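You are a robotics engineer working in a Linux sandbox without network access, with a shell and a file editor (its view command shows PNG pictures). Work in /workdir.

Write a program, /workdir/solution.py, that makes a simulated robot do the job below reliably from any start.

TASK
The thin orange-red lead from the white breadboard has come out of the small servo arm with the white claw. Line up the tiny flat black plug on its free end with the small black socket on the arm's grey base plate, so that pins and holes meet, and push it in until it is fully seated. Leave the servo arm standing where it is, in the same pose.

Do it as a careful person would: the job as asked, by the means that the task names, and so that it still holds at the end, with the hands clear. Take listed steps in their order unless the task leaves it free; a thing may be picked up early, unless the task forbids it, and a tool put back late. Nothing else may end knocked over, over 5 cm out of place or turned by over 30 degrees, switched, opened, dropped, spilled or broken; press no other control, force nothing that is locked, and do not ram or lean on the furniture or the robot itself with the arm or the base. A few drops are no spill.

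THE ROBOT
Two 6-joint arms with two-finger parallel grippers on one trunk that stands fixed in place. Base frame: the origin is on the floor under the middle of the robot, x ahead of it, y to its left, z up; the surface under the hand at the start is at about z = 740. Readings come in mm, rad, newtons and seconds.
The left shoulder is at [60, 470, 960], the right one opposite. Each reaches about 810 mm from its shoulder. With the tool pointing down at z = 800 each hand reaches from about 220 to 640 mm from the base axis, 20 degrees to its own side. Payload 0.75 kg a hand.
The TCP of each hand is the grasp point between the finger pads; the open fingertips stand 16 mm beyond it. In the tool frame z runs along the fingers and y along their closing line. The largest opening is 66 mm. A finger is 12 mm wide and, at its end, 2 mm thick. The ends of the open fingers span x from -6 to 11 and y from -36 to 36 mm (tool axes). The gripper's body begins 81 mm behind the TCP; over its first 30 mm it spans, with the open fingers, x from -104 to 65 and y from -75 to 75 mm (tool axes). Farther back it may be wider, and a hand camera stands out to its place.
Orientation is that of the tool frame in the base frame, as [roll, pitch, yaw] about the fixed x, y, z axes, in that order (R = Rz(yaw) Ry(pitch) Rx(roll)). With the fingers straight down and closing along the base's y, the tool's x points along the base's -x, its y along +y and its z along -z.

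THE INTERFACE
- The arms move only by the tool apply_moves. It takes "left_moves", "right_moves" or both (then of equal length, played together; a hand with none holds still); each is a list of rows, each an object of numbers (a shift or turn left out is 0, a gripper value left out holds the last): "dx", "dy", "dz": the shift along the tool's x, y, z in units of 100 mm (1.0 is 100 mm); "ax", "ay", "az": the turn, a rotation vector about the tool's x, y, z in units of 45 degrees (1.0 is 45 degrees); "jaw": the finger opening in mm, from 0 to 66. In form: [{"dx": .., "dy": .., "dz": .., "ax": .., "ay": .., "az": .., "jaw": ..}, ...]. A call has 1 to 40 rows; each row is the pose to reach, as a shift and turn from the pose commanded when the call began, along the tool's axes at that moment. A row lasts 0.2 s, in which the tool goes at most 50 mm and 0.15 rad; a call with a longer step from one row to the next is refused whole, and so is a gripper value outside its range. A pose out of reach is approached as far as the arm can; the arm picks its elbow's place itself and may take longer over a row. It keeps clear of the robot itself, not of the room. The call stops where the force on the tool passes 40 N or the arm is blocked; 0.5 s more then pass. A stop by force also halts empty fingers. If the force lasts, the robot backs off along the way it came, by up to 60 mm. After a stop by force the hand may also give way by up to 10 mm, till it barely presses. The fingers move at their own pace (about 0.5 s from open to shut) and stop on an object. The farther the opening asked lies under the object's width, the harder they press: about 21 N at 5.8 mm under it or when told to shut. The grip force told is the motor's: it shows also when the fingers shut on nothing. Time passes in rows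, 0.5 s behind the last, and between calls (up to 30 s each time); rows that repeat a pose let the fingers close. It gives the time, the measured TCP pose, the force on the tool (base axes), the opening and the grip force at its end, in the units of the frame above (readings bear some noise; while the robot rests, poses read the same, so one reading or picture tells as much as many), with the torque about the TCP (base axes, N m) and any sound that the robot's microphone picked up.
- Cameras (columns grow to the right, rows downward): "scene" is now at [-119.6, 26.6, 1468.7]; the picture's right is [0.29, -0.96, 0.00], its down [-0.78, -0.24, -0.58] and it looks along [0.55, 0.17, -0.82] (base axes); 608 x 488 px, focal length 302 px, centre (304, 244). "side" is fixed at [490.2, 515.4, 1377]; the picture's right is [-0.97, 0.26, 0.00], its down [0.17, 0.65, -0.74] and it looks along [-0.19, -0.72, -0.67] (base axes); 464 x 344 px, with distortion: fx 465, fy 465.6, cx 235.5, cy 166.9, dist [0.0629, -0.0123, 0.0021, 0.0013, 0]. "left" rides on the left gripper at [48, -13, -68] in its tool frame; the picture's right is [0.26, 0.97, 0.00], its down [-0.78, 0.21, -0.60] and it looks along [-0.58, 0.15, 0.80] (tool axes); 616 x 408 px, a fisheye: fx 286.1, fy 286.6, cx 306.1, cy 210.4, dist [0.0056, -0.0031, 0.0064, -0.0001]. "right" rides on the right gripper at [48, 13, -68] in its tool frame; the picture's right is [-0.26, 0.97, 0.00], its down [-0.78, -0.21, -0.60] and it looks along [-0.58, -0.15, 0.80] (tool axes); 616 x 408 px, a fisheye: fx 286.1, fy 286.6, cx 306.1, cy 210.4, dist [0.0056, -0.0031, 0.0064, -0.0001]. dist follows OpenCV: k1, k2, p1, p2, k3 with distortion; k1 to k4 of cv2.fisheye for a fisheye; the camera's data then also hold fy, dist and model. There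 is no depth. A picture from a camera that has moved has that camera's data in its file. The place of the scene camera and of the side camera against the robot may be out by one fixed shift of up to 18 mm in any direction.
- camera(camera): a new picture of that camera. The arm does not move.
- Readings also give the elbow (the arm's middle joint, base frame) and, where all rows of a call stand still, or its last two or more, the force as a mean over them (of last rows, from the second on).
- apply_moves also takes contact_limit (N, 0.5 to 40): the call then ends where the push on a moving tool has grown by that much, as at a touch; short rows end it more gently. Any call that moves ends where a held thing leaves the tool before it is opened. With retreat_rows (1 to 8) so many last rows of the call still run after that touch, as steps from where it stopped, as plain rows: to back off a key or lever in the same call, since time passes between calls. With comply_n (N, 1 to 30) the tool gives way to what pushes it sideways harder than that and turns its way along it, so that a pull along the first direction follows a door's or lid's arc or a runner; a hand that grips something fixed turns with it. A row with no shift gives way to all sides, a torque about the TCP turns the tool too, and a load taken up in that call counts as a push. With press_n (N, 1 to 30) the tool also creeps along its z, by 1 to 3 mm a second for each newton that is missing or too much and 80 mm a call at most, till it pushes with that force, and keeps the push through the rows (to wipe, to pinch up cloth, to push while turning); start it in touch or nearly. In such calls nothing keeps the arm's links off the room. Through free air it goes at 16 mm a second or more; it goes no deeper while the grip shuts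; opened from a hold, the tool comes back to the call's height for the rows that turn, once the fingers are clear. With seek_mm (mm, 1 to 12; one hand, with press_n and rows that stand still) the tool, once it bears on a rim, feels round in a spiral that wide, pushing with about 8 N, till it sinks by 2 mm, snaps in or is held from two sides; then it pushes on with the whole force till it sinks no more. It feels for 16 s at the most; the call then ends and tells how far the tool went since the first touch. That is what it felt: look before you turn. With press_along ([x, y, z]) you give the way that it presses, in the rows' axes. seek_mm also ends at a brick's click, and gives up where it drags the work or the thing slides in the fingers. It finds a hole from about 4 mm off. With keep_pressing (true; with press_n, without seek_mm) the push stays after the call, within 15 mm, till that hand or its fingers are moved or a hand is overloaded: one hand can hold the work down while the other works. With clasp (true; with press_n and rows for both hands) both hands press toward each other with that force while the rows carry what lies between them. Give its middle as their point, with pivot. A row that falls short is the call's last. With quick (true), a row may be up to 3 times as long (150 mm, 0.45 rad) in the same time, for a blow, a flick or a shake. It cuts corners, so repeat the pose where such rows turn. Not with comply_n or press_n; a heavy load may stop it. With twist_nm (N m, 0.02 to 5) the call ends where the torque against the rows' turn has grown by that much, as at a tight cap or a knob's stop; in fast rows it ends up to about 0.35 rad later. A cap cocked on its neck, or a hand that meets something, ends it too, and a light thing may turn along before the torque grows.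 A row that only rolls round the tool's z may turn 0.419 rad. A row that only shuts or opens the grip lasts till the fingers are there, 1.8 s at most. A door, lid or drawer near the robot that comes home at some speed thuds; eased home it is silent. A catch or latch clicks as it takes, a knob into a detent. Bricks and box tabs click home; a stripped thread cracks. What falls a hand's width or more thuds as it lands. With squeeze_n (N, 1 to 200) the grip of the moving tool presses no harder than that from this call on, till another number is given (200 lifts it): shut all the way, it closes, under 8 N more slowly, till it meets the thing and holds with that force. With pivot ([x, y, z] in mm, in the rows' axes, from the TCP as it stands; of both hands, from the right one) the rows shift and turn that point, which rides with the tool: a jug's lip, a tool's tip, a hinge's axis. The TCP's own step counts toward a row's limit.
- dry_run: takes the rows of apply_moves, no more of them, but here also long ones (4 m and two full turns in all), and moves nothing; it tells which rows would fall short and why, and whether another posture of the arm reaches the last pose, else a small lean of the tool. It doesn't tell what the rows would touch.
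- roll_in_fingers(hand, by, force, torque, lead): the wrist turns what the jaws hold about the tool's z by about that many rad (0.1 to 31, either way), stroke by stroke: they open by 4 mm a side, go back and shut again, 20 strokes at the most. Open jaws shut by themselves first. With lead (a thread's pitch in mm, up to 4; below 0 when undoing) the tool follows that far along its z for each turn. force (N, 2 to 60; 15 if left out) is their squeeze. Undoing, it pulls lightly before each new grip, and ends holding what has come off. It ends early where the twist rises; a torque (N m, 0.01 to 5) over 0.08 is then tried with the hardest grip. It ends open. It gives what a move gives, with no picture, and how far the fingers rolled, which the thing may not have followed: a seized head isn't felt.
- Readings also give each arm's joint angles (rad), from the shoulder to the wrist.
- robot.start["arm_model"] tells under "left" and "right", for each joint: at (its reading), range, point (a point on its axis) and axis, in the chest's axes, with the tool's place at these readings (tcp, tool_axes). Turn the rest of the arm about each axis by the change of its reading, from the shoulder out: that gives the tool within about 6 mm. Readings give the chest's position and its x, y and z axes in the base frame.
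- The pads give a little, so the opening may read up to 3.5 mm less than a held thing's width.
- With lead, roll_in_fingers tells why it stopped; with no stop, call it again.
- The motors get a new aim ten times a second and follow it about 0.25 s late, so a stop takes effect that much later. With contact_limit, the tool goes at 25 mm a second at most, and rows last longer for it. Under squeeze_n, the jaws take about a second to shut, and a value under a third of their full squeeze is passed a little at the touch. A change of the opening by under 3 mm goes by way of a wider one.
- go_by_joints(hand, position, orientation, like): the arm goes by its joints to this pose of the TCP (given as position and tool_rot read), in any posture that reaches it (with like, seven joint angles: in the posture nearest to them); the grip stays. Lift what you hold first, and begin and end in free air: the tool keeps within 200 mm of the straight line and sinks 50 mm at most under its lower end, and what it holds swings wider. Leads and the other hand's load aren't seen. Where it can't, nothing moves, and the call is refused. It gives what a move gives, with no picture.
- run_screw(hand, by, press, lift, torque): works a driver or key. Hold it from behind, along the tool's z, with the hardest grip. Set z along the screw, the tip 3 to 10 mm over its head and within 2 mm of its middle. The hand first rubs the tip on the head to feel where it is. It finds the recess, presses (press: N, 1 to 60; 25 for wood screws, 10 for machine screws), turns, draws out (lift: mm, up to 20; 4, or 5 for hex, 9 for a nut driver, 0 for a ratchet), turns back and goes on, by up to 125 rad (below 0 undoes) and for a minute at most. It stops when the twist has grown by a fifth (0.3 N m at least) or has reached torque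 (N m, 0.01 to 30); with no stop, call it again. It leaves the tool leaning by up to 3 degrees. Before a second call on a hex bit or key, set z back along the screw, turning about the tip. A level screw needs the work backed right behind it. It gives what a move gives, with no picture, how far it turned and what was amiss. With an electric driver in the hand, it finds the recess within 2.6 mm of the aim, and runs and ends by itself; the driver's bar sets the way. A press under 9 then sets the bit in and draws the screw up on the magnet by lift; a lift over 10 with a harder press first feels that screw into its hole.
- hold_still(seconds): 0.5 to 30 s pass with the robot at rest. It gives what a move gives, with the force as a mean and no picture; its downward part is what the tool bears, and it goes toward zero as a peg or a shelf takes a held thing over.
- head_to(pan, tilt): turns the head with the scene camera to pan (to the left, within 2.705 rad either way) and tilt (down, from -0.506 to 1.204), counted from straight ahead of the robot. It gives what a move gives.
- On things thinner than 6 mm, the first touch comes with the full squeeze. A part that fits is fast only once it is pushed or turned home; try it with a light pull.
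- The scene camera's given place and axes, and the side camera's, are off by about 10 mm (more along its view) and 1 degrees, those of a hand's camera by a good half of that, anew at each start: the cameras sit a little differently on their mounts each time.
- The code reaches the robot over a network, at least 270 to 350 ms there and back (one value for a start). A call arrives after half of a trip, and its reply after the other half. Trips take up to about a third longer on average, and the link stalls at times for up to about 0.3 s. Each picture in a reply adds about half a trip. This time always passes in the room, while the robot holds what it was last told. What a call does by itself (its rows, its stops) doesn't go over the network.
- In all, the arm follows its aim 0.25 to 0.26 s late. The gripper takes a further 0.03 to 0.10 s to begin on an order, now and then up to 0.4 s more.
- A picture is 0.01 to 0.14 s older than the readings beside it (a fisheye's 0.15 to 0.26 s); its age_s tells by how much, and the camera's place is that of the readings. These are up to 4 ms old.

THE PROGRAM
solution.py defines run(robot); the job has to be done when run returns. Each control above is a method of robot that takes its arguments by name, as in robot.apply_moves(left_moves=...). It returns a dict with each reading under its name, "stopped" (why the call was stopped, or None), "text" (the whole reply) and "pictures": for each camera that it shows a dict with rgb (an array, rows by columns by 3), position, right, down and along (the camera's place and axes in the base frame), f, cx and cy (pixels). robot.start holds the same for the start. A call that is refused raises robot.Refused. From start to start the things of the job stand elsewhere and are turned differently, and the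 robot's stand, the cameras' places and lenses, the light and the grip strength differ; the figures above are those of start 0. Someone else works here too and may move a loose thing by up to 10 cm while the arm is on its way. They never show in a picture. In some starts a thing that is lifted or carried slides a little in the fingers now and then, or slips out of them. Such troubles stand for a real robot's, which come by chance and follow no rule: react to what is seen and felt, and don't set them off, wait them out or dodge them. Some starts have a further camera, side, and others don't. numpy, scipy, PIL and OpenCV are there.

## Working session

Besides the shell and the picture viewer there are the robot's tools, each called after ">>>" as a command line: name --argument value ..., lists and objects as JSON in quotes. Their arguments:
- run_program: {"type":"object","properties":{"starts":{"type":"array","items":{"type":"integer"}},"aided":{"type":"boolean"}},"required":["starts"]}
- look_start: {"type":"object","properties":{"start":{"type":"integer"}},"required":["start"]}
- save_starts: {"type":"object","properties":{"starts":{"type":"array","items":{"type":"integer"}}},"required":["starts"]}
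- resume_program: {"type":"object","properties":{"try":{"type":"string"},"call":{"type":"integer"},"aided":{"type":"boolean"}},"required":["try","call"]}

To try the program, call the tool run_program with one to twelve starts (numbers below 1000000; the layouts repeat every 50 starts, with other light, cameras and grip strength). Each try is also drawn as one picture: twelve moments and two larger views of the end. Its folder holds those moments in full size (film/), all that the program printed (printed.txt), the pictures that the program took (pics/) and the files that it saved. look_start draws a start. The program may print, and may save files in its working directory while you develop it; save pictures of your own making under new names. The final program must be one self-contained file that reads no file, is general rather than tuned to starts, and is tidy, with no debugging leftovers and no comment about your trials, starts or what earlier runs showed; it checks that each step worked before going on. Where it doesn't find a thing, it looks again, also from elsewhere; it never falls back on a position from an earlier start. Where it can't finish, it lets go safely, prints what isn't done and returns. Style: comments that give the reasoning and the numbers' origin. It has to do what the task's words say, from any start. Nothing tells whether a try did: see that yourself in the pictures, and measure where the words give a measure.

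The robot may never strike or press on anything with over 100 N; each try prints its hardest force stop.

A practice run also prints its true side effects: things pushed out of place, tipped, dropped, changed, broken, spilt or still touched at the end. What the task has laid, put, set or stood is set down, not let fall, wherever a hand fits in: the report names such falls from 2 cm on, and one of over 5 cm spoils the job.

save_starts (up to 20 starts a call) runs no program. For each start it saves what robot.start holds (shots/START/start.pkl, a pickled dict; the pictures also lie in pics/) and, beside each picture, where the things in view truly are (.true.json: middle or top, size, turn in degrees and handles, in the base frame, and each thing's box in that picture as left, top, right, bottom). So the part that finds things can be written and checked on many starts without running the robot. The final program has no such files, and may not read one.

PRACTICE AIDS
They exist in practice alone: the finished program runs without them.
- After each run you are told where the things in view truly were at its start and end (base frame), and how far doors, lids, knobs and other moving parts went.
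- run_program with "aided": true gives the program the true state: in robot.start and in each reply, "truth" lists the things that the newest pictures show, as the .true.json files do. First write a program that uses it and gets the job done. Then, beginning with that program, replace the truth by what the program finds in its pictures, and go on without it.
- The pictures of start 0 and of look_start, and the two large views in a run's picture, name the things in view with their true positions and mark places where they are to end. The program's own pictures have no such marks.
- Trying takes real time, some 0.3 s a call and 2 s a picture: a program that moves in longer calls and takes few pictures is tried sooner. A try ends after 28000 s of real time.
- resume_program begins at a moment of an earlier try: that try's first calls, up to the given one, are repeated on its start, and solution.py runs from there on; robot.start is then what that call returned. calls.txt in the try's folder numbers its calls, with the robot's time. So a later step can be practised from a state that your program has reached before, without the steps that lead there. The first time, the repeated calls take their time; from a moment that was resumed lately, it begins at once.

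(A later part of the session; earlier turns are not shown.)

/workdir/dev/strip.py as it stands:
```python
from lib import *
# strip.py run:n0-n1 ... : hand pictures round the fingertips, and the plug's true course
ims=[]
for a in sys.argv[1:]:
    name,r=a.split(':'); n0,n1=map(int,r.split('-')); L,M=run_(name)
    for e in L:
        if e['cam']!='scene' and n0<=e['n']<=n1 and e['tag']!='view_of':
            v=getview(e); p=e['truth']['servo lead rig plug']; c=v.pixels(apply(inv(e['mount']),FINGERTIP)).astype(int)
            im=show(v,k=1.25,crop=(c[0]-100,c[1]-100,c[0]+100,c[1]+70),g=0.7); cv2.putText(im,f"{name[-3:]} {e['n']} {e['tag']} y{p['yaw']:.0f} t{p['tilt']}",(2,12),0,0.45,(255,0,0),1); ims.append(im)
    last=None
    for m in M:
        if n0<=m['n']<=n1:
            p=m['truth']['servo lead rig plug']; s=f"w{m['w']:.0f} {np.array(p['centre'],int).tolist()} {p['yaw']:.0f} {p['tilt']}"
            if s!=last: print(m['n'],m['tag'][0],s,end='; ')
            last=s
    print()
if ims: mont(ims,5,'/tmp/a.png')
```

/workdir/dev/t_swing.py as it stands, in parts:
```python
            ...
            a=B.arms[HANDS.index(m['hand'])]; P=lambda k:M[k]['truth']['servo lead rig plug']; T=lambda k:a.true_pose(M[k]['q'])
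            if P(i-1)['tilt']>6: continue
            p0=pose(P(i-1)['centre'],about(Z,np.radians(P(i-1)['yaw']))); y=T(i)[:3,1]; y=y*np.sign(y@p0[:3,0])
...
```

>>> run_program --starts '[107,157,207,212]' --aided true

```text
start 107: the program ran to its end; ended at 607 s after 355 calls; force stops 1, the hardest at 40 N; side effects: none; picture: runs/045_start107/film.png
truly, at the start (base frame, mm): servo lead rig plug middle [501.0, 182.0, 746.0], turned -157.0 degrees; servo claw rig middle [433.0, 1.0, 765.0], turned 112.0 degrees; claw turntable middle [436.0, 2.0, 815.0], turned to -0.0 degrees (shut -75.0, open 75.0); claw finger middle [399.0, 137.0, 828.0], turned to 17.5 degrees (shut 0.0, open 35.0); claw thumb middle [363.0, 122.0, 828.0], turned to 17.5 degrees (shut 0.0, open 35.0); claw boom middle [424.0, 48.0, 826.0], turned to -0.0 degrees (shut -25.0, open 50.0); claw wrist middle [401.0, 96.0, 815.0], turned to 0.0 degrees (shut -75.0, open 75.0); pan knob middle [524.0, 319.0, 769.0], turned to 0.0 degrees (shut -150.0, open 150.0); roll knob middle [544.0, 294.0, 769.0], turned to -0.0 degrees (shut -150.0, open 150.0); tilt knob middle [563.0, 269.0, 769.0], turned to -50.0 degrees (shut -150.0, open 150.0); knob board middle [572.0, 287.0, 760.0], turned -52.0 degrees; crocodile clip middle [600.0, 362.0, 800.0], turned -142.0 degrees; claw wire middle [616.0, 344.0, 798.0]; roll wire middle [603.0, 366.0, 793.0]; pan wire middle [605.0, 365.0, 794.0]; tilt wire middle [649.0, 330.0, 801.0]
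truly, at the end (base frame, mm): servo lead rig plug middle [501.0, 0.0, 747.0], turned 156.0 degrees; servo claw rig middle [433.0, 1.0, 765.0], turned 112.0 degrees; stripboard middle [525.0, -595.0, 748.0], turned -84.0 degrees; crocodile clip middle [600.0, 362.0, 800.0], turned -143.0 degrees; pliers middle [607.0, -615.0, 748.0], turned -94.0 degrees; knob board middle [572.0, 287.0, 760.0], turned -52.0 degrees; weight disc middle [649.0, 363.0, 768.0], turned -102.0 degrees; breadboard middle [685.0, 369.0, 806.0], turned -143.0 degrees; claw finger middle [399.0, 137.0, 826.0], turned to 17.5 degrees (shut 0.0, open 35.0); crocodile clip middle [657.0, 287.0, 793.0], turned -143.0 degrees; fibreboard base plate middle [682.0, 450.0, 742.0], turned -113.0 degrees; claw thumb middle [363.0, 122.0, 826.0], turned to 17.5 degrees (shut 0.0, open 35.0); test cube middle [700.0, -335.0, 748.0], turned -78.0 degrees; claw wrist middle [401.0, 96.0, 813.0], turned to 0.5 degrees (shut -75.0, open 75.0); screw dish middle [730.0, -410.0, 753.0], turned -90.0 degrees; servo lead middle [610.0, 176.0, 763.0]
truly, parts that move: claw turntable turns from -75 (shut) to 75 (open) degrees: -0 at the start, -0 to -0 on the way, -0 at the end; claw finger turns from 0 (shut) to 35 (open) degrees: 17.5 at the start, 17.5 to 17.5 on the way, 17.5 at the end; claw thumb turns from 0 (shut) to 35 (open) degrees: 17.5 at the start, 17.5 to 17.5 on the way, 17.5 at the end; claw boom turns from -25 (shut) to 50 (open) degrees: -0 at the start, -1 to -0 on the way, -1 at the end; claw wrist turns from -75 (shut) to 75 (open) degrees: 0 at the start, 0 to 0.5 on the way, 0.5 at the end; pan knob turns from -150 (shut) to 150 (open) degrees: 0 at the start, 0 to 0 on the way, -0 at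 the end; roll knob turns from -150 (shut) to 150 (open) degrees: -0 at the start, -0 to -0 on the way, -0 at the end; tilt knob turns from -150 (shut) to 150 (open) degrees: -50 at the start, -50 to -50 on the way, -50 at the end
stored s.pkl 33
[43] [496.8 177.5 746.9] yaw -158 tilt 1 46 grip none
aim [0. 0. 0.] 0.99
lead 1.0 1.0
dragged 8.05 left [  37.8 -170. ] -25.0
  [65] ['stopped in row 4 (left hand): the force on the tool passed its limit at 40 N (the readings are from after the stop); the commanded pose is now the measured one']
[66] the left hand did not get there: stopped in row 4 (left hand): the force on the tool passed its limit at 40 N (the readings are from after the stop); the commanded pose is now the measured one @play<_logged<creep<let_go
[74] [537.7  -0.9 746.9] yaw -123 tilt 8 46 grip 5.8 right w3 lean 31 open 21
  [94] ['stopped in row 16 (right hand): the held thing left the tool; the commanded pose is now the measured one']
[95] the right hand did not get there: stopped in row 16 (right hand): the held thing left the tool; the commanded pose is now the measured one @play<_logged<follow<plug_in
[117] [516.6   1.1 746.9] yaw -110 tilt 4 46 grip 7.0 right w3 lean 17 open 27
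held 2.0 [-2.7  0.  -1.3] [ 0.   0.5 -0. ] 0.5
held 2.0 [-0.6  0.  -0.3] [ 0.   0.1 -0. ] 0.5
slack 11.86
held 2.0 [ 0.3 -0.   0.1] [-0.  -0.1  0. ] 0.5
slack 11.86
held 2.0 [-0.1  0.  -0.1] [ 0.  0. -0.] 0.5
slack 11.86
[336] the plug does not go into the socket @plug_in<attempt<run<run
Not done: the plug is not in its socket.
END 355 606.6 TRUE [501.0, 0.0, 747.0] inrig [-26.4 -62.7   7. ] yaw 156.0 tilt 55

start 157: the program ran to its end; ended at 515 s after 210 calls; force stops 2, the hardest at 40 N; side effects: none; picture: runs/045_start157/film.png
truly, at the start (base frame, mm): servo lead rig plug middle [501.0, 182.0, 746.0], turned -157.0 degrees; servo claw rig middle [433.0, 1.0, 765.0], turned 112.0 degrees; claw turntable middle [436.0, 2.0, 815.0], turned to -0.0 degrees (shut -75.0, open 75.0); claw boom middle [424.0, 48.0, 826.0], turned to -0.0 degrees (shut -25.0, open 50.0); claw finger middle [399.0, 137.0, 828.0], turned to 17.5 degrees (shut 0.0, open 35.0); claw thumb middle [363.0, 122.0, 828.0], turned to 17.5 degrees (shut 0.0, open 35.0); claw wrist middle [401.0, 96.0, 815.0], turned to 0.0 degrees (shut -75.0, open 75.0); pan knob middle [524.0, 319.0, 769.0], turned to 0.0 degrees (shut -150.0, open 150.0); knob board middle [572.0, 287.0, 760.0], turned -52.0 degrees; crocodile clip middle [600.0, 362.0, 800.0], turned -142.0 degrees; claw wire middle [616.0, 344.0, 798.0]; roll wire middle [603.0, 366.0, 793.0]; pan wire middle [605.0, 365.0, 794.0]; tilt wire middle [649.0, 330.0, 801.0]; crocodile clip middle [658.0, 288.0, 793.0], turned -142.0 degrees; servo lead middle [648.0, 238.0, 758.0]
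truly, at the end (base frame, mm): servo lead rig plug middle [537.0, -16.0, 747.0], turned -114.0 degrees; servo claw rig middle [433.0, 1.0, 765.0], turned 112.0 degrees; stripboard middle [525.0, -595.0, 748.0], turned -84.0 degrees; pliers middle [607.0, -615.0, 748.0], turned -94.0 degrees; knob board middle [572.0, 287.0, 760.0], turned -52.0 degrees; weight disc middle [648.0, 363.0, 768.0], turned -102.0 degrees; breadboard middle [684.0, 371.0, 806.0], turned -142.0 degrees; claw finger middle [399.0, 137.0, 828.0], turned to 17.5 degrees (shut 0.0, open 35.0); claw thumb middle [363.0, 122.0, 828.0], turned to 17.5 degrees (shut 0.0, open 35.0); fibreboard base plate middle [682.0, 451.0, 742.0], turned -113.0 degrees; claw wrist middle [401.0, 96.0, 815.0], turned to 0.0 degrees (shut -75.0, open 75.0); test cube middle [700.0, -335.0, 748.0], turned -78.0 degrees; screw dish middle [730.0, -410.0, 753.0], turned -90.0 degrees
truly, parts that move: claw turntable turns from -75 (shut) to 75 (open) degrees: -0 at the start, -0 to -0 on the way, -0 at the end; claw boom turns from -25 (shut) to 50 (open) degrees: -0 at the start, -0 to -0 on the way, -0 at the end; claw finger turns from 0 (shut) to 35 (open) degrees: 17.5 at the start, 17.5 to 17.5 on the way, 17.5 at the end; claw thumb turns from 0 (shut) to 35 (open) degrees: 17.5 at the start, 17.5 to 17.5 on the way, 17.5 at the end; claw wrist turns from -75 (shut) to 75 (open) degrees: 0 at the start, 0 to 0 on the way, 0 at the end; pan knob turns from -150 (shut) to 150 (open) degrees: 0 at the start, 0 to 0 on the way, 0 at the end; roll knob turns from -150 (shut) to 150 (open) degrees: -0 at the start, -0 to -0 on the way, -0 at the end; tilt knob turns from -150 (shut) to 150 (open) degrees: -50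 at the start, -50 to -50 on the way, -50 at the end
stored s.pkl 33
[43] [497.  177.5 746.6] yaw -158 tilt 1 46 grip none
aim [-0. -1. -0.] 0.98
lead 0.3 1.0
dragged 8.4 left [  34.9 -192.6] 0.0
  [81] ['stopped in row 9 (right hand): the force on the tool passed its limit at 40 N (the readings are from after the stop); the commanded pose is now the measured one']
[82] the right hand did not get there: stopped in row 9 (right hand): the force on the tool passed its limit at 40 N (the readings are from after the stop); the commanded pose is now the measured one @play<_logged<follow<travel
aim [ 2. 10.  0.] 0.66
lead 0.3 1.0
dragged 13.65 right [ 30.  -28.5] -50.0
[128] [568.7 -24.9 747.5] yaw -120 tilt 19 46 grip 15.3 right w3 lean 9 open 19
aim [-0. -1. -0.] 1.01
lead 0.0 0.0
[146] the lead has not come along @drag<new<attempt<run
  [166] ['stopped in row 40 (right hand): the force on the tool passed its limit at 40 N (the readings are from after the stop); the commanded pose is now the measured one']
[167] the right hand did not get there: stopped in row 40 (right hand): the force on the tool passed its limit at 40 N (the readings are from after the stop); the commanded pose is now the measured one @play<_logged<follow<travel
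[178] [574.6 -28.8 746.8] yaw -115 tilt 24 46 grip 16.5 right w3 lean 15 open 19
aim [2. 2. 0.] 0.8
lead 1.2 1.0
dragged 12.43 right [-43.3  -3. ] -0.0
Not done: the plug is not in its socket.
END 210 514.4 TRUE [537.0, -16.0, 747.0] inrig [-54.7 -90.1   7. ] yaw -114.0 tilt 20

start 207: the program ran to its end; ended at 377 s after 182 calls; force stops 0; side effects: none; picture: runs/045_start207/film.png
truly, at the start (base frame, mm): servo lead rig plug middle [501.0, 182.0, 746.0], turned -157.0 degrees; servo claw rig middle [433.0, 1.0, 765.0], turned 112.0 degrees; claw turntable middle [436.0, 2.0, 815.0], turned to -0.0 degrees (shut -75.0, open 75.0); claw boom middle [424.0, 48.0, 826.0], turned to -0.0 degrees (shut -25.0, open 50.0); claw finger middle [399.0, 137.0, 828.0], turned to 17.5 degrees (shut 0.0, open 35.0); claw thumb middle [363.0, 122.0, 828.0], turned to 17.5 degrees (shut 0.0, open 35.0); claw wrist middle [401.0, 96.0, 815.0], turned to 0.0 degrees (shut -75.0, open 75.0); crocodile clip middle [600.0, 362.0, 800.0], turned -142.0 degrees; knob board middle [572.0, 287.0, 760.0], turned -52.0 degrees; roll wire middle [603.0, 366.0, 793.0]; pan wire middle [605.0, 365.0, 794.0]; claw wire middle [616.0, 344.0, 798.0]; tilt wire middle [649.0, 330.0, 801.0]; crocodile clip middle [658.0, 288.0, 793.0], turned -142.0 degrees; timer chip middle [663.0, 359.0, 804.0], turned -142.0 degrees; weight disc middle [648.0, 363.0, 768.0], turned -102.0 degrees
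truly, at the end (base frame, mm): servo lead rig plug middle [433.0, -55.0, 762.0], turned 112.0 degrees; servo claw rig middle [433.0, 1.0, 765.0], turned 112.0 degrees; stripboard middle [525.0, -595.0, 748.0], turned -84.0 degrees; knob board middle [572.0, 287.0, 760.0], turned -52.0 degrees; pliers middle [607.0, -615.0, 748.0], turned -94.0 degrees; weight disc middle [649.0, 363.0, 768.0], turned -102.0 degrees; claw finger middle [399.0, 137.0, 828.0], turned to 17.5 degrees (shut 0.0, open 35.0); breadboard middle [685.0, 367.0, 806.0], turned -145.0 degrees; claw thumb middle [363.0, 122.0, 828.0], turned to 17.5 degrees (shut 0.0, open 35.0); fibreboard base plate middle [682.0, 451.0, 742.0], turned -113.0 degrees; claw wrist middle [401.0, 96.0, 814.0], turned to 0.1 degrees (shut -75.0, open 75.0); test cube middle [700.0, -335.0, 748.0], turned -78.0 degrees; screw dish middle [730.0, -410.0, 753.0], turned -90.0 degrees; servo lead middle [580.0, 144.0, 785.0]
truly, parts that move: claw turntable turns from -75 (shut) to 75 (open) degrees: -0 at the start, -0 to -0 on the way, 0 at the end; claw boom turns from -25 (shut) to 50 (open) degrees: -0 at the start, -0.3 to -0 on the way, -0.3 at the end; claw finger turns from 0 (shut) to 35 (open) degrees: 17.5 at the start, 17.5 to 17.5 on the way, 17.5 at the end; claw thumb turns from 0 (shut) to 35 (open) degrees: 17.5 at the start, 17.5 to 17.5 on the way, 17.5 at the end; claw wrist turns from -75 (shut) to 75 (open) degrees: 0 at the start, 0 to 0.1 on the way, 0.1 at the end; claw knob turns from -150 (shut) to 150 (open) degrees: 0 at the start, 0 to 0 on the way, -0 at the end; tilt knob turns from -150 (shut) to 150 (open) degrees: -50 at the start, -50 to -50 on the way, -50 at the end; roll knob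 turns from -150 (shut) to 150 (open) degrees: -0 at the start, -0 to -0 on the way, -0 at the end
stored s.pkl 33
[43] [497.6 178.1 747.2] yaw -158 tilt 0 46 grip none
aim [0. 0. 0.] 0.99
lead 1.5 1.0
dragged 8.64 left [  51.3 -159. ] -25.0
[86] [548.2  23.4 747.8] yaw -145 tilt 6 46 grip 6.7 right w3 lean 23 open 19
slack 11.4
  [163] ['heard: snap']
snapped at step 51
END 182 377.3 TRUE [433.0, -55.0, 762.0] inrig [-51.9  21.   22. ] yaw 112.0 tilt 0

start 212: the program ran to its end; ended at 321 s after 138 calls; force stops 0; side effects: none; picture: runs/045_start212/film.png
truly, at the start (base frame, mm): servo lead rig plug middle [411.0, 97.0, 746.0], turned -97.0 degrees; servo claw rig middle [369.0, -105.0, 765.0], turned 75.0 degrees; claw turntable middle [372.0, -106.0, 815.0], turned to -0.0 degrees (shut -75.0, open 75.0); claw boom middle [390.0, -62.0, 826.0], turned to -0.0 degrees (shut -25.0, open 50.0); claw wrist middle [401.0, -10.0, 815.0], turned to 0.0 degrees (shut -75.0, open 75.0); claw thumb middle [386.0, 34.0, 828.0], turned to 17.5 degrees (shut 0.0, open 35.0); claw finger middle [424.0, 24.0, 828.0], turned to 17.5 degrees (shut 0.0, open 35.0); pan knob middle [474.0, 269.0, 769.0], turned to 0.0 degrees (shut -150.0, open 150.0); crocodile clip middle [550.0, 312.0, 800.0], turned -142.0 degrees; knob board middle [522.0, 237.0, 760.0], turned -52.0 degrees; claw wire middle [566.0, 294.0, 798.0]; roll wire middle [553.0, 316.0, 793.0]; pan wire middle [555.0, 315.0, 794.0]; tilt wire middle [599.0, 280.0, 801.0]; crocodile clip middle [608.0, 238.0, 793.0], turned -142.0 degrees; servo lead middle [586.0, 192.0, 758.0]
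truly, at the end (base frame, mm): servo lead rig plug middle [335.0, -150.0, 762.0], turned 73.0 degrees; servo claw rig middle [369.0, -105.0, 765.0], turned 75.0 degrees; crocodile clip middle [545.0, 274.0, 804.0], turned -163.0 degrees; stripboard middle [475.0, -645.0, 748.0], turned -84.0 degrees; pan wire middle [551.0, 275.0, 795.0]; weight disc middle [598.0, 313.0, 768.0], turned -102.0 degrees; pliers middle [557.0, -665.0, 748.0], turned -94.0 degrees; fibreboard base plate middle [632.0, 401.0, 742.0], turned -113.0 degrees; tilt knob middle [477.0, 203.0, 769.0], turned to -50.0 degrees (shut -150.0, open 150.0); tilt wire middle [579.0, 227.0, 800.0]; knob board middle [492.0, 216.0, 760.0], turned -74.0 degrees; breadboard middle [627.0, 252.0, 804.0], turned -163.0 degrees; test cube middle [650.0, -385.0, 748.0], turned -78.0 degrees; claw knob middle [486.0, 172.0, 769.0], turned to 0.0 degrees (shut -150.0, open 150.0); crocodile clip middle [571.0, 185.0, 786.0], turned -163.0 degrees; screw dish middle [680.0, -460.0, 753.0], turned -90.0 degrees
truly, parts that move: claw turntable turns from -75 (shut) to 75 (open) degrees: -0 at the start, -0 to -0 on the way, 0 at the end; claw boom turns from -25 (shut) to 50 (open) degrees: -0 at the start, -0.2 to -0 on the way, -0.2 at the end; claw wrist turns from -75 (shut) to 75 (open) degrees: 0 at the start, 0 to 0.1 on the way, 0.1 at the end; claw thumb turns from 0 (shut) to 35 (open) degrees: 17.5 at the start, 17.5 to 17.5 on the way, 17.5 at the end; claw finger turns from 0 (shut) to 35 (open) degrees: 17.5 at the start, 17.5 to 17.5 on the way, 17.5 at the end; pan knob turns from -150 (shut) to 150 (open) degrees: 0 at the start, 0 to 0 on the way, 0 at the end; roll knob turns from -150 (shut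) to 150 (open) degrees: -0 at the start, -0 to -0 on the way, 0 at the end; claw knob turns from -150 (shut) to 150 (open) degrees: 0 at the start, 0 to 0 on the way, 0 at the end
stored s.pkl 31
[41] [409.5 100.6 746.4] yaw -95 tilt 1 46 grip 12.2 left w3 lean 39 open 27
aim [0. 0. 0.] 0.98
lead 0.5 1.0
dragged 5.5 left [-139.4   10.4] -50.0
[78] [290.4 135.5 745.6] yaw -97 tilt 0 23 grip 7.1 right w3 lean 23 open 27
slack 11.98
  [120] ['heard: snap']
snapped at step 16
END 138 321.2 TRUE [335.0, -150.0, 762.0] inrig [-52.3  21.2  22. ] yaw 73.0 tilt 0
```

```bash
cd /workdir/dev; sed -i "s/P(i-1)\['tilt'\]>6/P(i-1)['tilt']>12/" t_swing.py; python t_swing.py | tail -5; python strip.py 045_start107:78-96 045_start107:121-143 045_start207:90-112 045_start212:82-104 | sed 's/ c w/ w/g' | cut -c1-700
```

```text
044 107 92 r swing [ 30. -30.] toolz -0.43 cam 1.0 pivot 5 (0) level 7 slide [-3.  -1.4] [-3.  -1.1] hover [-0.3 -2.9 -3.2]
044 162 91 r swing [ 32. -28.] toolz -0.38 cam 1.0 pivot 8 (1) level 8 slide [-4.6 -0.7] [-4.6 -1.2] hover [-0.2 -3.2 -3.2]
045 107 90 r swing [ 29. -23.] toolz -0.5 cam 1.0 pivot 1 (1) level 6 slide [-5.8 -2.9] [-5.6 -2.9] hover None
045 107 132 r swing [ 32. -10.] toolz -0.31 cam 1.0 pivot 1 (0) level 3 slide [-2.8  1.3] [-3.   0.8] hover [-0.6 -4.1 -4.3]
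045 207 102 r swing [ 28. -11.] toolz -0.42 cam 1.0 pivot 17 (1) level 3 slide [-4.1 -0.4] [-4.  -0.6] hover [-0.2 -2.  -1.6]
80 w22 [542, 5, 747] -124 8; 84 w22 [542, 5, 747] -123 8; 85 w22 [542, 5, 747] -123 7; 86 w22 [542, 5, 747] -123 6; 87 w22 [542, 5, 747] -123 8; 90 g w2 [541, 12, 746] -147 27; 91 f w2 [537, -2, 753] -147 29; 96 l w0 [522, 5, 746] -110 4; 
122 w27 [522, 5, 746] -110 4; 128 w27 [521, 6, 747] -111 8; 129 w27 [521, 6, 747] -111 6; 130 w27 [521, 6, 747] -111 7; 132 g w2 [518, 10, 746] -122 33; 133 f w2 [513, -2, 752] -121 32; 136 f w2 [463, -52, 755] 153 5; 138 f w2 [431, -67, 762] 113 5; 139 f w2 [438, -59, 764] 113 5; 140 w2 [438, -59, 764] 112 5; 142 w2 [436, -53, 766] 112 6; 143 w2 [435, -53, 762] 112 6; 
92 w19 [552, 28, 746] -144 6; 98 w19 [552, 28, 747] -144 6; 99 w19 [552, 29, 747] -144 10; 102 g w2 [552, 34, 747] -157 31; 103 f w2 [544, 21, 756] -157 30; 106 f w2 [460, -56, 761] 120 10; 108 f w2 [431, -72, 767] 112 10; 109 f w2 [436, -62, 769] 112 10; 112 w2 [434, -55, 768] 112 10; 
84 w27 [293, 134, 746] -99 0; 88 w27 [293, 134, 746] -99 5; 89 w27 [292, 128, 746] -95 30; 90 w27 [293, 131, 747] -103 34; 91 w27 [293, 132, 747] -106 35; 92 w27 [293, 132, 748] -107 36; 93 w27 [293, 135, 748] -106 32; 94 g w2 [292, 139, 748] -129 28; 95 f w2 [293, 128, 761] -129 28; 98 f w2 [319, -69, 773] 110 28; 100 f w2 [330, -164, 769] 74 17; 101 f w2 [335, -156, 769] 73 17; 102 w2 [336, -156, 769] 74 17; 104 w2 [337, -149, 769] 73 18; 
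```

View /tmp/a.png

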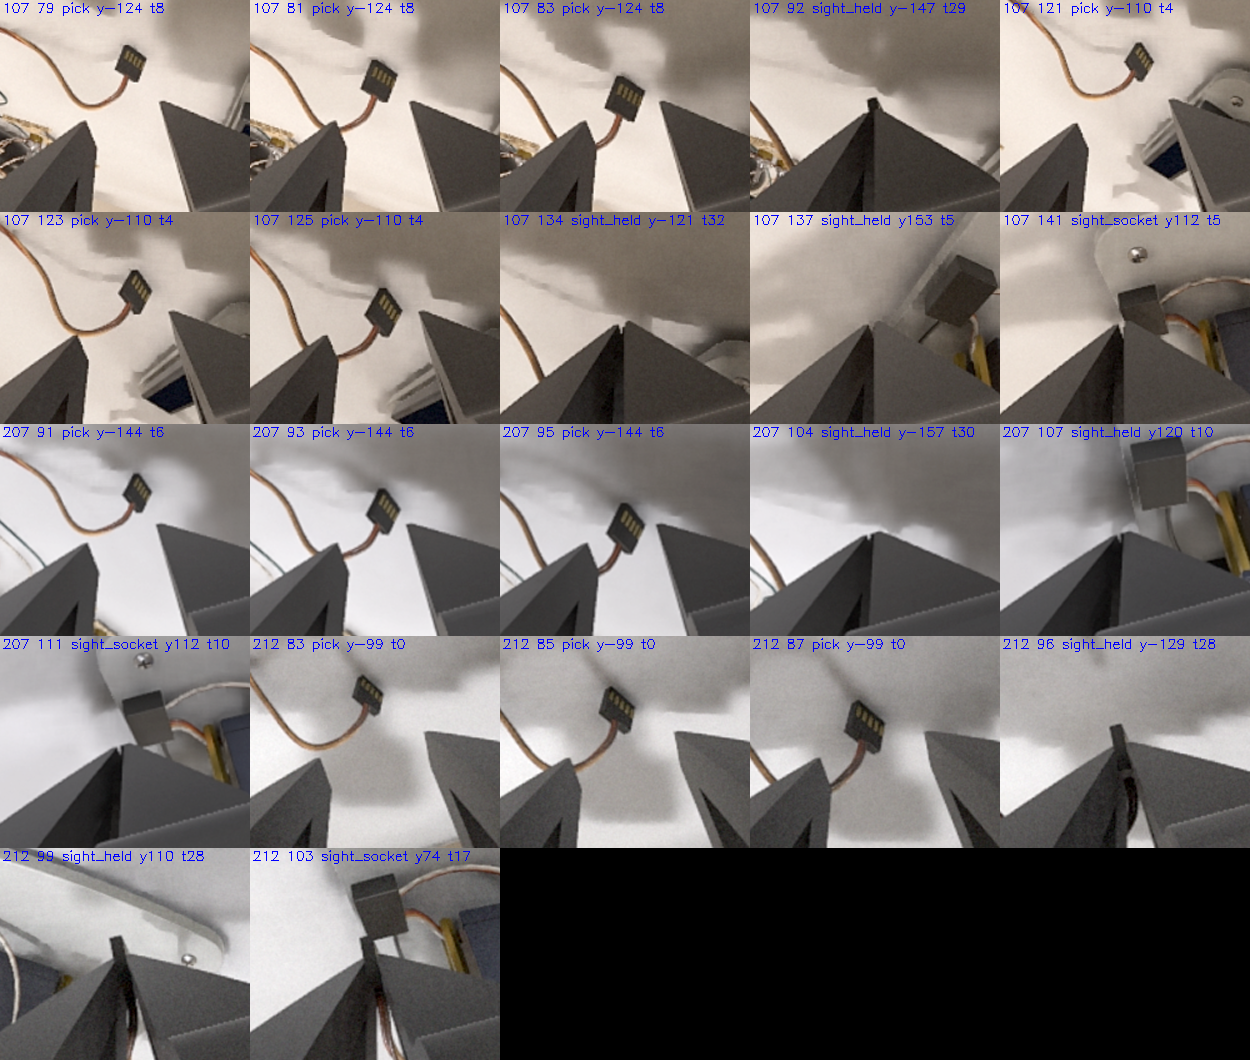

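```bash
cd /workdir/dev; ls; wc -l src/*.py; cat mk.sh; cat src/50_arm.py src/60_bench.py
```

```text
a_.py
ba.py
base0.py
cal.py
cal2.pkl
cal2.py
cal3.py
d.py
dbg.py
dyn.py
e1.py
e2.py
e3.py
ed.py
ev.py
fing.py
fing2.py
jit.py
lib.py
mk.sh
mkset.py
mkset2.py
mont.py
offer.py
old_90_job.py
reach.py
rigfit.py
rigfit2.py
shapes.py
src
src_036
src_039
src_043
src_old
strip.py
t.py
t1.py
t_drags.py
t_far.py
t_fit.py
t_pick.py
t_plan.py
t_plug.py
t_route.py
t_route2.py
t_sv.py
t_swing.py
t_trace.py
top.py
util.py
v1.py
v2.py
vp.py
x0.py
x1.py
x2.py
x3.py
x4.py
x5.py
x6.py
x7.py
x8.py
x9.py
y1.py
y2.py
y3.py
y4.py
y5.py
y6.py
y7.py
y8.py
  136 src/10_geom.py
  235 src/20_view.py
   73 src/30_rig.py
  169 src/40_plug.py
  197 src/50_arm.py
  127 src/60_bench.py
  246 src/70_survey.py
  211 src/80_grips.py
  305 src/90_job.py
 1699 total
#!/bin/sh
# mk.sh: dev build;  mk.sh final: without the debugging lines
cd /workdir/dev
if [ "$1" = final ]; then cat src/*.py | grep -v 'DBG' > ../solution.py; else cat src/*.py dbg.py $1 > ../solution.py; fi
python -m py_compile ../solution.py && wc -l ../solution.py


# ---------------------------------------------------------------- the robot's arms

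# The hand behind the fingers, as the other hand's camera shows it: the block on its back,
# the rail, the camera and the wrist.
HAND = boxes([-104, -27, -135, -20, 27, -85], [-20, -75, -111, 20, 75, -73],
             [20, -24, -90, 62, 24, -59], [-35, -38, -230, 45, 38, -111])
WHOLE_HAND = np.vstack([HAND, boxes([-32, -38, -81, 32, 38, -30], [-18, -22, -30, 18, 22, 16])])
HAND_SKIN = np.vstack([box_skin(box, spacing) for box, spacing in zip(HAND, (18, (4, 13, 13), 15, 20))])
FINGER_SKIN = np.vstack([np.linspace(a, b, 10) for a in FINGER_BLADE[:4] for b in FINGER_BLADE[4:]] + [FINGER_ROOT])
SKIN = np.vstack([FINGER_SKIN, FINGER_SKIN * [1, -1, 1], HAND_SKIN])
SKIN_PER_OPENING = np.outer(np.repeat([0.5, -0.5, 0], [len(FINGER_SKIN)] * 2 + [len(HAND_SKIN)]), [0, 1, 0])

STIFFNESS = np.array([135.0, 135, 135, 25, 55, 10])  # N m / rad


def apart(a, b):
    """How far the hand's extremities move, on average, from one tool pose to the other."""
    marks = [FINGERTIP, [-80, 0, -100], [0, 75, -100], [0, -75, -100]]
    return length(apply(a, marks) - apply(b, marks)).mean(axis=-1)


class Link:
    """The robot, with its newest readings and whether the plug was last heard to go in."""

    def __init__(self, robot):
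        self.robot, self.state, self.snapped = robot, robot.start, False

    def call(self, name, **arguments):
        try:
            self.state = getattr(self.robot, name)(**arguments)
        except self.robot.Refused as reason:
            raise Failed(f"{name} was refused: {reason}") from reason
        for sound in re.findall(r"\b(snap|pop)\b", self.state["text"]):
            self.snapped = sound == "snap"
        return self.state

    def picture(self, camera):
        return View(self.robot.camera(camera=camera)["pictures"][camera])


class Arm:
    """One arm. Joint vectors are the motors' readings; tool poses are where the hand truly is.

    The two differ by error: an offset for each joint and a small shift of the tool.
    """

    def __init__(self, link, hand):
        self.link, self.hand = link, hand
        self.side = 1 if hand == "right" else -1
        model = link.robot.start["arm_model"][hand]
        points = np.array(model["point"])
        self.shoulder = points[1] + link.robot.start["chest position"]
        self.lengths = length(np.diff([points[1], points[3], points[5], model["tcp"]], axis=0))
        self.crank = np.arccos((points[3, 2] - points[1, 2]) / self.lengths[0]) - model["at"][1]
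        self.limits = np.delete(model["range"], 2, axis=0)  # the third joint listed is fixed
        self.rest = pose([380, self.shoulder[1], TABLE + 260], pointing_down(0))
        self.mount = nominal_mount(hand)
        self.error = np.zeros(9)
        self.bias = np.zeros(6)
        self.command = self.command_for(self.joints)

    def forward(self, q):
        q = np.moveaxis(q, -1, 0)
        yawed = about(Z, self.side * q[0])
        upper, fore = yawed @ about(Y, q[1] + self.crank), yawed @ about(Y, q[1] + q[2])
        tool = fore @ about(Z, self.side * q[3]) @ about(Y, q[4]) @ about(Z, self.side * q[5])
        return pose(self.shoulder + sum(a * link[..., 2] for a, link in zip(self.lengths, (upper, fore, tool))), tool)

    def inverse(self, tool):
        upper, fore, hand = self.lengths
        x, y, z = np.moveaxis(apply(tool, [0, 0, -hand]) - self.shoulder, -1, 0)
        bend = np.arccos(np.clip((x * x + y * y + z * z - upper ** 2 - fore ** 2) / (2 * upper * fore), -1, 1))
        yaw = np.arctan2(y, x)
        pitch = np.arctan2(np.hypot(x, y), z) - np.arctan2(fore * np.sin(bend), upper + fore * np.cos(bend))
        rest = about(Y, -pitch - bend) @ about(Z, -yaw) @ tool[..., :3, :3]
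        return np.stack([self.side * yaw, pitch - self.crank, bend + self.crank,
                         self.side * np.arctan2(rest[..., 1, 2], rest[..., 0, 2]),
                         np.arccos(np.clip(rest[..., 2, 2], -1, 1)),
                         self.side * np.arctan2(rest[..., 2, 1], -rest[..., 2, 0])], axis=-1)

    def true_pose(self, q, error=None):
        error = self.error if error is None else error
        return self.forward(q + error[:6]) @ pose(error[6:])

    def joints_for(self, tool):
        return self.inverse(tool @ pose(-self.error[6:])) - self.error[:6]

    def strain(self, q):
        """0 for an easy posture, more toward a straight elbow or wrist, inf if out of reach."""
        bend, pitch = q[..., 2] - self.crank, q[..., 4]
        within = ((q > self.limits[:, 0] + 0.06) & (q < self.limits[:, 1] - 0.06)).all(axis=-1)
        cost = (np.maximum(0.95 - bend, 0) / 0.3) ** 2 + (np.maximum(0.6 - pitch, 0) / 0.3) ** 2
        return np.where(within & (bend > 0.5) & (pitch > 0.3) & (np.abs(q[..., 3]) < 2.0), cost, np.inf)

    def sweep(self, a, b):
        """Tool poses from a to b: the fingertips go straight while each joint turns about evenly."""
        start, end = self.joints_for(np.array([a, b]))
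        count = int(max(apart(a, b) / 10, np.abs(end - start).max() / 0.1)) + 2
        tools = self.true_pose(np.linspace(start, end, count))
        return shifted(tools, np.linspace(apply(a, FINGERTIP), apply(b, FINGERTIP), count) - apply(tools, FINGERTIP))

    def can_follow(self, tools):
        q = self.joints_for(tools)
        return np.abs(np.diff(q, axis=0)).max() < 0.25 and ((q[1:] > self.limits[:, 0]) & (q[1:] < self.limits[:, 1])).all()

    def command_for(self, q, way=0.0):
        """The command that brings the joints to q when they move by way.

        Readings against commands show a sag and, round it, a band in which a joint sticks
        (rad). At the shoulder both grow with the reach.
        """
        reach = length(apply(self.forward(q), [0, 0, -self.lengths[2]])[:2] - self.shoulder[:2]) / 550
        sag = np.array([0, 0.029 * reach, 0.006, 0, 0, 0])
        band = np.array([0.002, 0.003 + 0.019 * reach, 0.006, 0.003, 0.004, 0.003])
        return np.clip(q - sag + self.bias + band * np.clip(way / 0.002, -1, 1), *self.limits.T)

    def reading(self, name):
        return self.link.state[f"{self.hand}_{name}"]

    @property
    def joints(self):
        axes = Rotation.from_euler("xyz", self.reading("tool_rot")).as_matrix()
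        return self.inverse(pose(self.reading("position"), axes))

    @property
    def tool(self):
        return self.true_pose(self.joints)

    @property
    def opening(self):
        return self.reading("gripper_width")

    @property
    def holding(self):
        """Whether shut fingers have something between them; the squeezed lead may not show."""
        return self.opening > 0.4

    def jump(self, q):
        """An absolute move through free air; it also makes sure what the robot was last told."""
        target = self.forward(self.command_for(q))
        self.link.call("go_by_joints", hand=self.hand, position=target[:3, 3].tolist(),
                       orientation=Rotation.from_matrix(target[:3, :3]).as_euler("xyz").tolist(),
                       like=np.insert(q, 2, 0).tolist())
        self.command = self.command_for(q)

    def play(self, commands, jaw=None):
        """Runs straight in the joints from command to command, in rows well within the limits."""
        fine = [self.command]
        for q in commands:
            way = self.forward(np.linspace(fine[-1], q, 11))
            steps = 10 * to_twist(inv(way[:-1]) @ way[1:])
            # Near full stretch friction alone reads as 35 N, and haste would make a force stop of it.
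            pace = np.clip(min(q[2], fine[-1][2]) - self.crank, 0.5, 1) ** 2
            count = int(max(length(steps[:, :3]).max() / 35, length(steps[:, 3:]).max() / 0.11) / pace) + 1
            fine += list(np.linspace(fine[-1], q, count + 1)[1:])
        for first in range(1, len(fine), 40):
            part = np.array(fine[first:first + 40])
            steps = to_twist(inv(self.forward(self.command)) @ self.forward(part)) / np.repeat([100, np.pi / 4], 3)
            grip = {} if jaw is None else {"jaw": float(jaw)}
            rows = [dict(zip(("dx", "dy", "dz", "ax", "ay", "az"), step), **grip) for step in steps.tolist()]
            reply = self.link.call("apply_moves", **{f"{self.hand}_moves": rows})
            if reply["stopped"] or "short by" in reply["text"]:
                # Rows count from the commanded pose, and the robot has just changed that.
                self.command = self.joints
                self.jump(self.joints)
                raise Failed(f"the {self.hand} hand did not get there: {reply['stopped'] or 'out of reach'}")
            self.command = part[-1]

    def follow(self, tools, jaw=None):
        """Moves through tool poses, aiming past each by the sag and the friction."""
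        path = self.joints_for(tools)
        commands = [self.command_for(q, q - before) for before, q in zip([self.joints, *path], path)]
        self.play([*commands, commands[-1]], jaw)

    def creep(self, tool, jaw=None, push=(0, 0, 0)):
        """One short, exact step, with the fingertips pushing by push (N).

        What a free step misses by is learnt as bias for the next ones.
        """
        goal = self.joints_for(tool)
        tips = apply(self.forward(goal + 1e-5 * np.eye(7, 6)), FINGERTIP)
        aim = goal + (tips[:6] - tips[6]) / 1e-2 @ push / STIFFNESS
        self.play([self.command_for(aim, aim - self.joints)], jaw)
        if not np.any(push):
            self.bias = np.clip(self.bias + 0.3 * (goal - self.joints), -0.015, 0.015)

    def grip(self, jaw, rows=3):
        self.play([self.command] * rows, jaw)

    def look(self):
        view = self.link.picture(self.hand)
        view.joints = self.joints
        view.frame = self.tool @ self.mount
        view.free[grown(finger_mask(view, self.mount, self.opening), 1)] = 0
        return view


# ---------------------------------------------------------------- the bench

# The breadboard lies on a black disc, and its knob board reaches 170 mm from the disc's
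# middle; the hands keep out of that circle on every side.
DISC = boxes([-64, -25, 4, 64, 25, 50], [-25, -64, 4, 25, 64, 50], [-49, -49, 4, 49, 49, 50])
CONTROLLER = boxes([-80, -80, 0, 80, 80, 95], [-170, -75, 0, 170, 75, 45],
                   [-75, -170, 0, 75, 170, 45], [-130, -130, 0, 130, 130, 45])
DECK = boxes([-300, -700, 0, 190, 700, 840])
MARGIN = 15.0  # a moving hand trails its path by up to a centimetre


class Bench:
    """Where things stand, and how the hands get about between them."""

    def __init__(self, link):
        self.link = link
        self.arms = [Arm(link, hand) for hand in HANDS]
        self.rig = self.controller = None
        self.random = np.random.default_rng(0)

    def other(self, arm):
        return self.arms[arm is self.arms[0]]

    def off_plate(self, points):
        """How far points lie from the servo arm's base plate, up to 60 mm."""
        return box_distance(apply(inv(self.rig), points), FOOT)

    def clearance(self, tools, opening, beside=None):
        """The least gap between a hand and everything else, the other hand at beside included.

        Fingertips may come down to the bench and the socket, so those count 20 mm farther.
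        """
        skin = SKIN + np.multiply.outer(opening, SKIN_PER_OPENING)
        spare = 20.0 * (SKIN[:, 2] > -20)
        in_rig = apply(inv(self.rig) @ tools, skin)
        gaps = [box_distance(in_rig, TOWER), in_rig[..., 2] + spare, box_distance(in_rig, FOOT) + spare,
                box_distance(apply(inv(self.controller) @ tools, skin), CONTROLLER),
                box_distance(apply(tools, skin), DECK)]
        if beside is not None:
            gaps.append(box_distance(apply(inv(beside) @ tools, skin), WHOLE_HAND, 75.0) - 15)
        return np.min(gaps, axis=(0, -1))

    def route(self, arm, goal, allowed):
        """Tool poses, 10 mm apart, that lead the hand to goal clear of everything.

        allowed tells for places of the fingertips whether the way may pass there. Where the
        straight way is barred, a tree of detours grows from each end till the two meet.
        """
        start, opening, beside = arm.tool, arm.opening, self.other(arm).tool
        ends = np.array([start, goal])
        gaps = self.clearance(ends, opening, beside)

        def clear(tools):
            # Close to either end the hand needs no more room than it has there.
            needed = np.minimum(MARGIN, (gaps - 2 + 0.2 * apart(tools[:, None], ends)).min(axis=1))
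            return self.clearance(tools, opening, beside) >= needed

        def linked(a, b):
            tools = arm.sweep(a, b)
            return (arm.can_follow(tools) and allowed(apply(tools[1:-1], FINGERTIP)).all()
                    and clear(tools[::5]).all() and clear(tools).all())

        def straightened(way):
            last = next(k for k in range(len(way) - 1, 0, -1) if k == 1 or linked(way[0], way[k]))
            return [*arm.sweep(way[0], way[last])[1:], *(straightened(way[last:]) if way[last + 1:] else [])]

        def reach_out(tree, via):
            nodes = np.array([way[-1] for way in tree])
            nearest = np.argsort(apart(nodes, via) + 60 * length(arm.joints_for(nodes) - arm.joints_for(via)))
            way = next((tree[k] + [via] for k in dict.fromkeys([0, *nearest[:2]]) if linked(nodes[k], via)), None)
            tree += [way] if way else []
            return way

        if linked(start, goal):
            return arm.sweep(start, goal)[1:]
        trees = [[start]], [[goal]]
        for turn in range(8):
            seeds = [way[-1] for way in min(trees, key=len)] if turn % 2 else arm.sweep(start, goal)
            scatter = self.random.normal(size=(3000, 6)) * self.random.uniform(0.1, 1, (3000, 1))
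            vias = self.random.choice(seeds, 3000) @ pose(FINGERTIP) @ from_twist(scatter * [0, 0, 0, 0.4, 0.5, 0.7])
            vias = shifted(vias @ pose(-FINGERTIP), scatter[:, :3] * [110, 110, 60])
            vias = vias[np.isfinite(arm.strain(arm.joints_for(vias))) & allowed(apply(vias, FINGERTIP))][:600]
            vias = vias[clear(vias)][:250]
            for via in vias[np.argsort(apart(vias[:, None], ends).sum(axis=1))]:
                out, back = (reach_out(tree, via) for tree in trees)
                if out and back:
                    return np.array(straightened(out + back[-2::-1]))
        raise Failed(f"the {arm.hand} hand has no clear way")

    def travel(self, arm, goal, jaw=66.0):
        """Takes the empty hand to goal, above the lead; the fingers open only once it is there."""
        lowest = min(TABLE + LEAD_HEIGHT, apply(arm.tool, FINGERTIP)[2], apply(goal, FINGERTIP)[2]) - 3
        path = self.route(arm, goal, lambda tips: tips[:, 2] > lowest)
        wider = jaw > arm.opening + 1
        arm.follow(path[::-3][::-1], None if wider else jaw)
        if wider:
            arm.grip(jaw)

    def park(self, arm):
        if length((arm.tool - arm.rest)[:3, 3]) > 50:
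            self.travel(arm, arm.rest)

    def view_of(self, arm, target, distances, earlier=(), margin=25.0, small=False):
        """Goes to look at the target, from a direction unlike those of the earlier views."""
        heading, lean, distance = combinations(np.radians(np.arange(0, 360, 15)), (0, 0.2, 0.4, 0.6, 0.75), distances)
        axes = pointing_down(heading, lean)
        gaze = axes @ unit(np.array([-0.25, -0.1 * arm.side, 1.0]))  # free of the fingers
        tools = pose(target - distance[:, None] * gaze, axes) @ pose(-arm.mount[:3, 3])
        joints, beside = arm.joints_for(tools), self.other(arm).tool
        cost = 0.15 * arm.strain(joints) + (distance - distances[0]) / 200 + 0.08 * length(joints - arm.joints) - 0.1 * lean
        unlike = [length(gaze - unit(target - view.frame[:3, 3])) for view in earlier]
        cost -= np.min([np.full(len(gaze), 0.8), *unlike], axis=0) + 2 * np.min([np.full(len(gaze), 0.35), *unlike[-2:]], axis=0)
        cost[apply(tools, FINGERTIP)[:, 2] < TABLE + LEAD_HEIGHT + 5] = np.inf
        for frame, solids in [(beside, WHOLE_HAND)] + [(self.rig, TOWER)] * small:
            # A dark thing is lost both behind another one and in front of it.
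            origin, rays = apply(inv(frame), target), gaze @ frame[:3, :3]
            cost[np.isfinite(hits(origin, -rays, solids, 6.0))] = np.inf
            cost[np.isfinite(hits(origin, rays, solids, 10.0))] += 1.0
        if small:
            cost += np.isfinite(hits(origin, rays, RIG[:2], 10.0)) - 0.5 * np.minimum(lean, 0.6)
        for best in np.argsort(cost)[:np.isfinite(cost).sum()]:
            if self.clearance(tools[best], 66, beside) > margin:
                self.travel(arm, tools[best])
                return arm.look()
        raise Failed(f"the {arm.hand} hand cannot get a view of {np.round(target)}")
```

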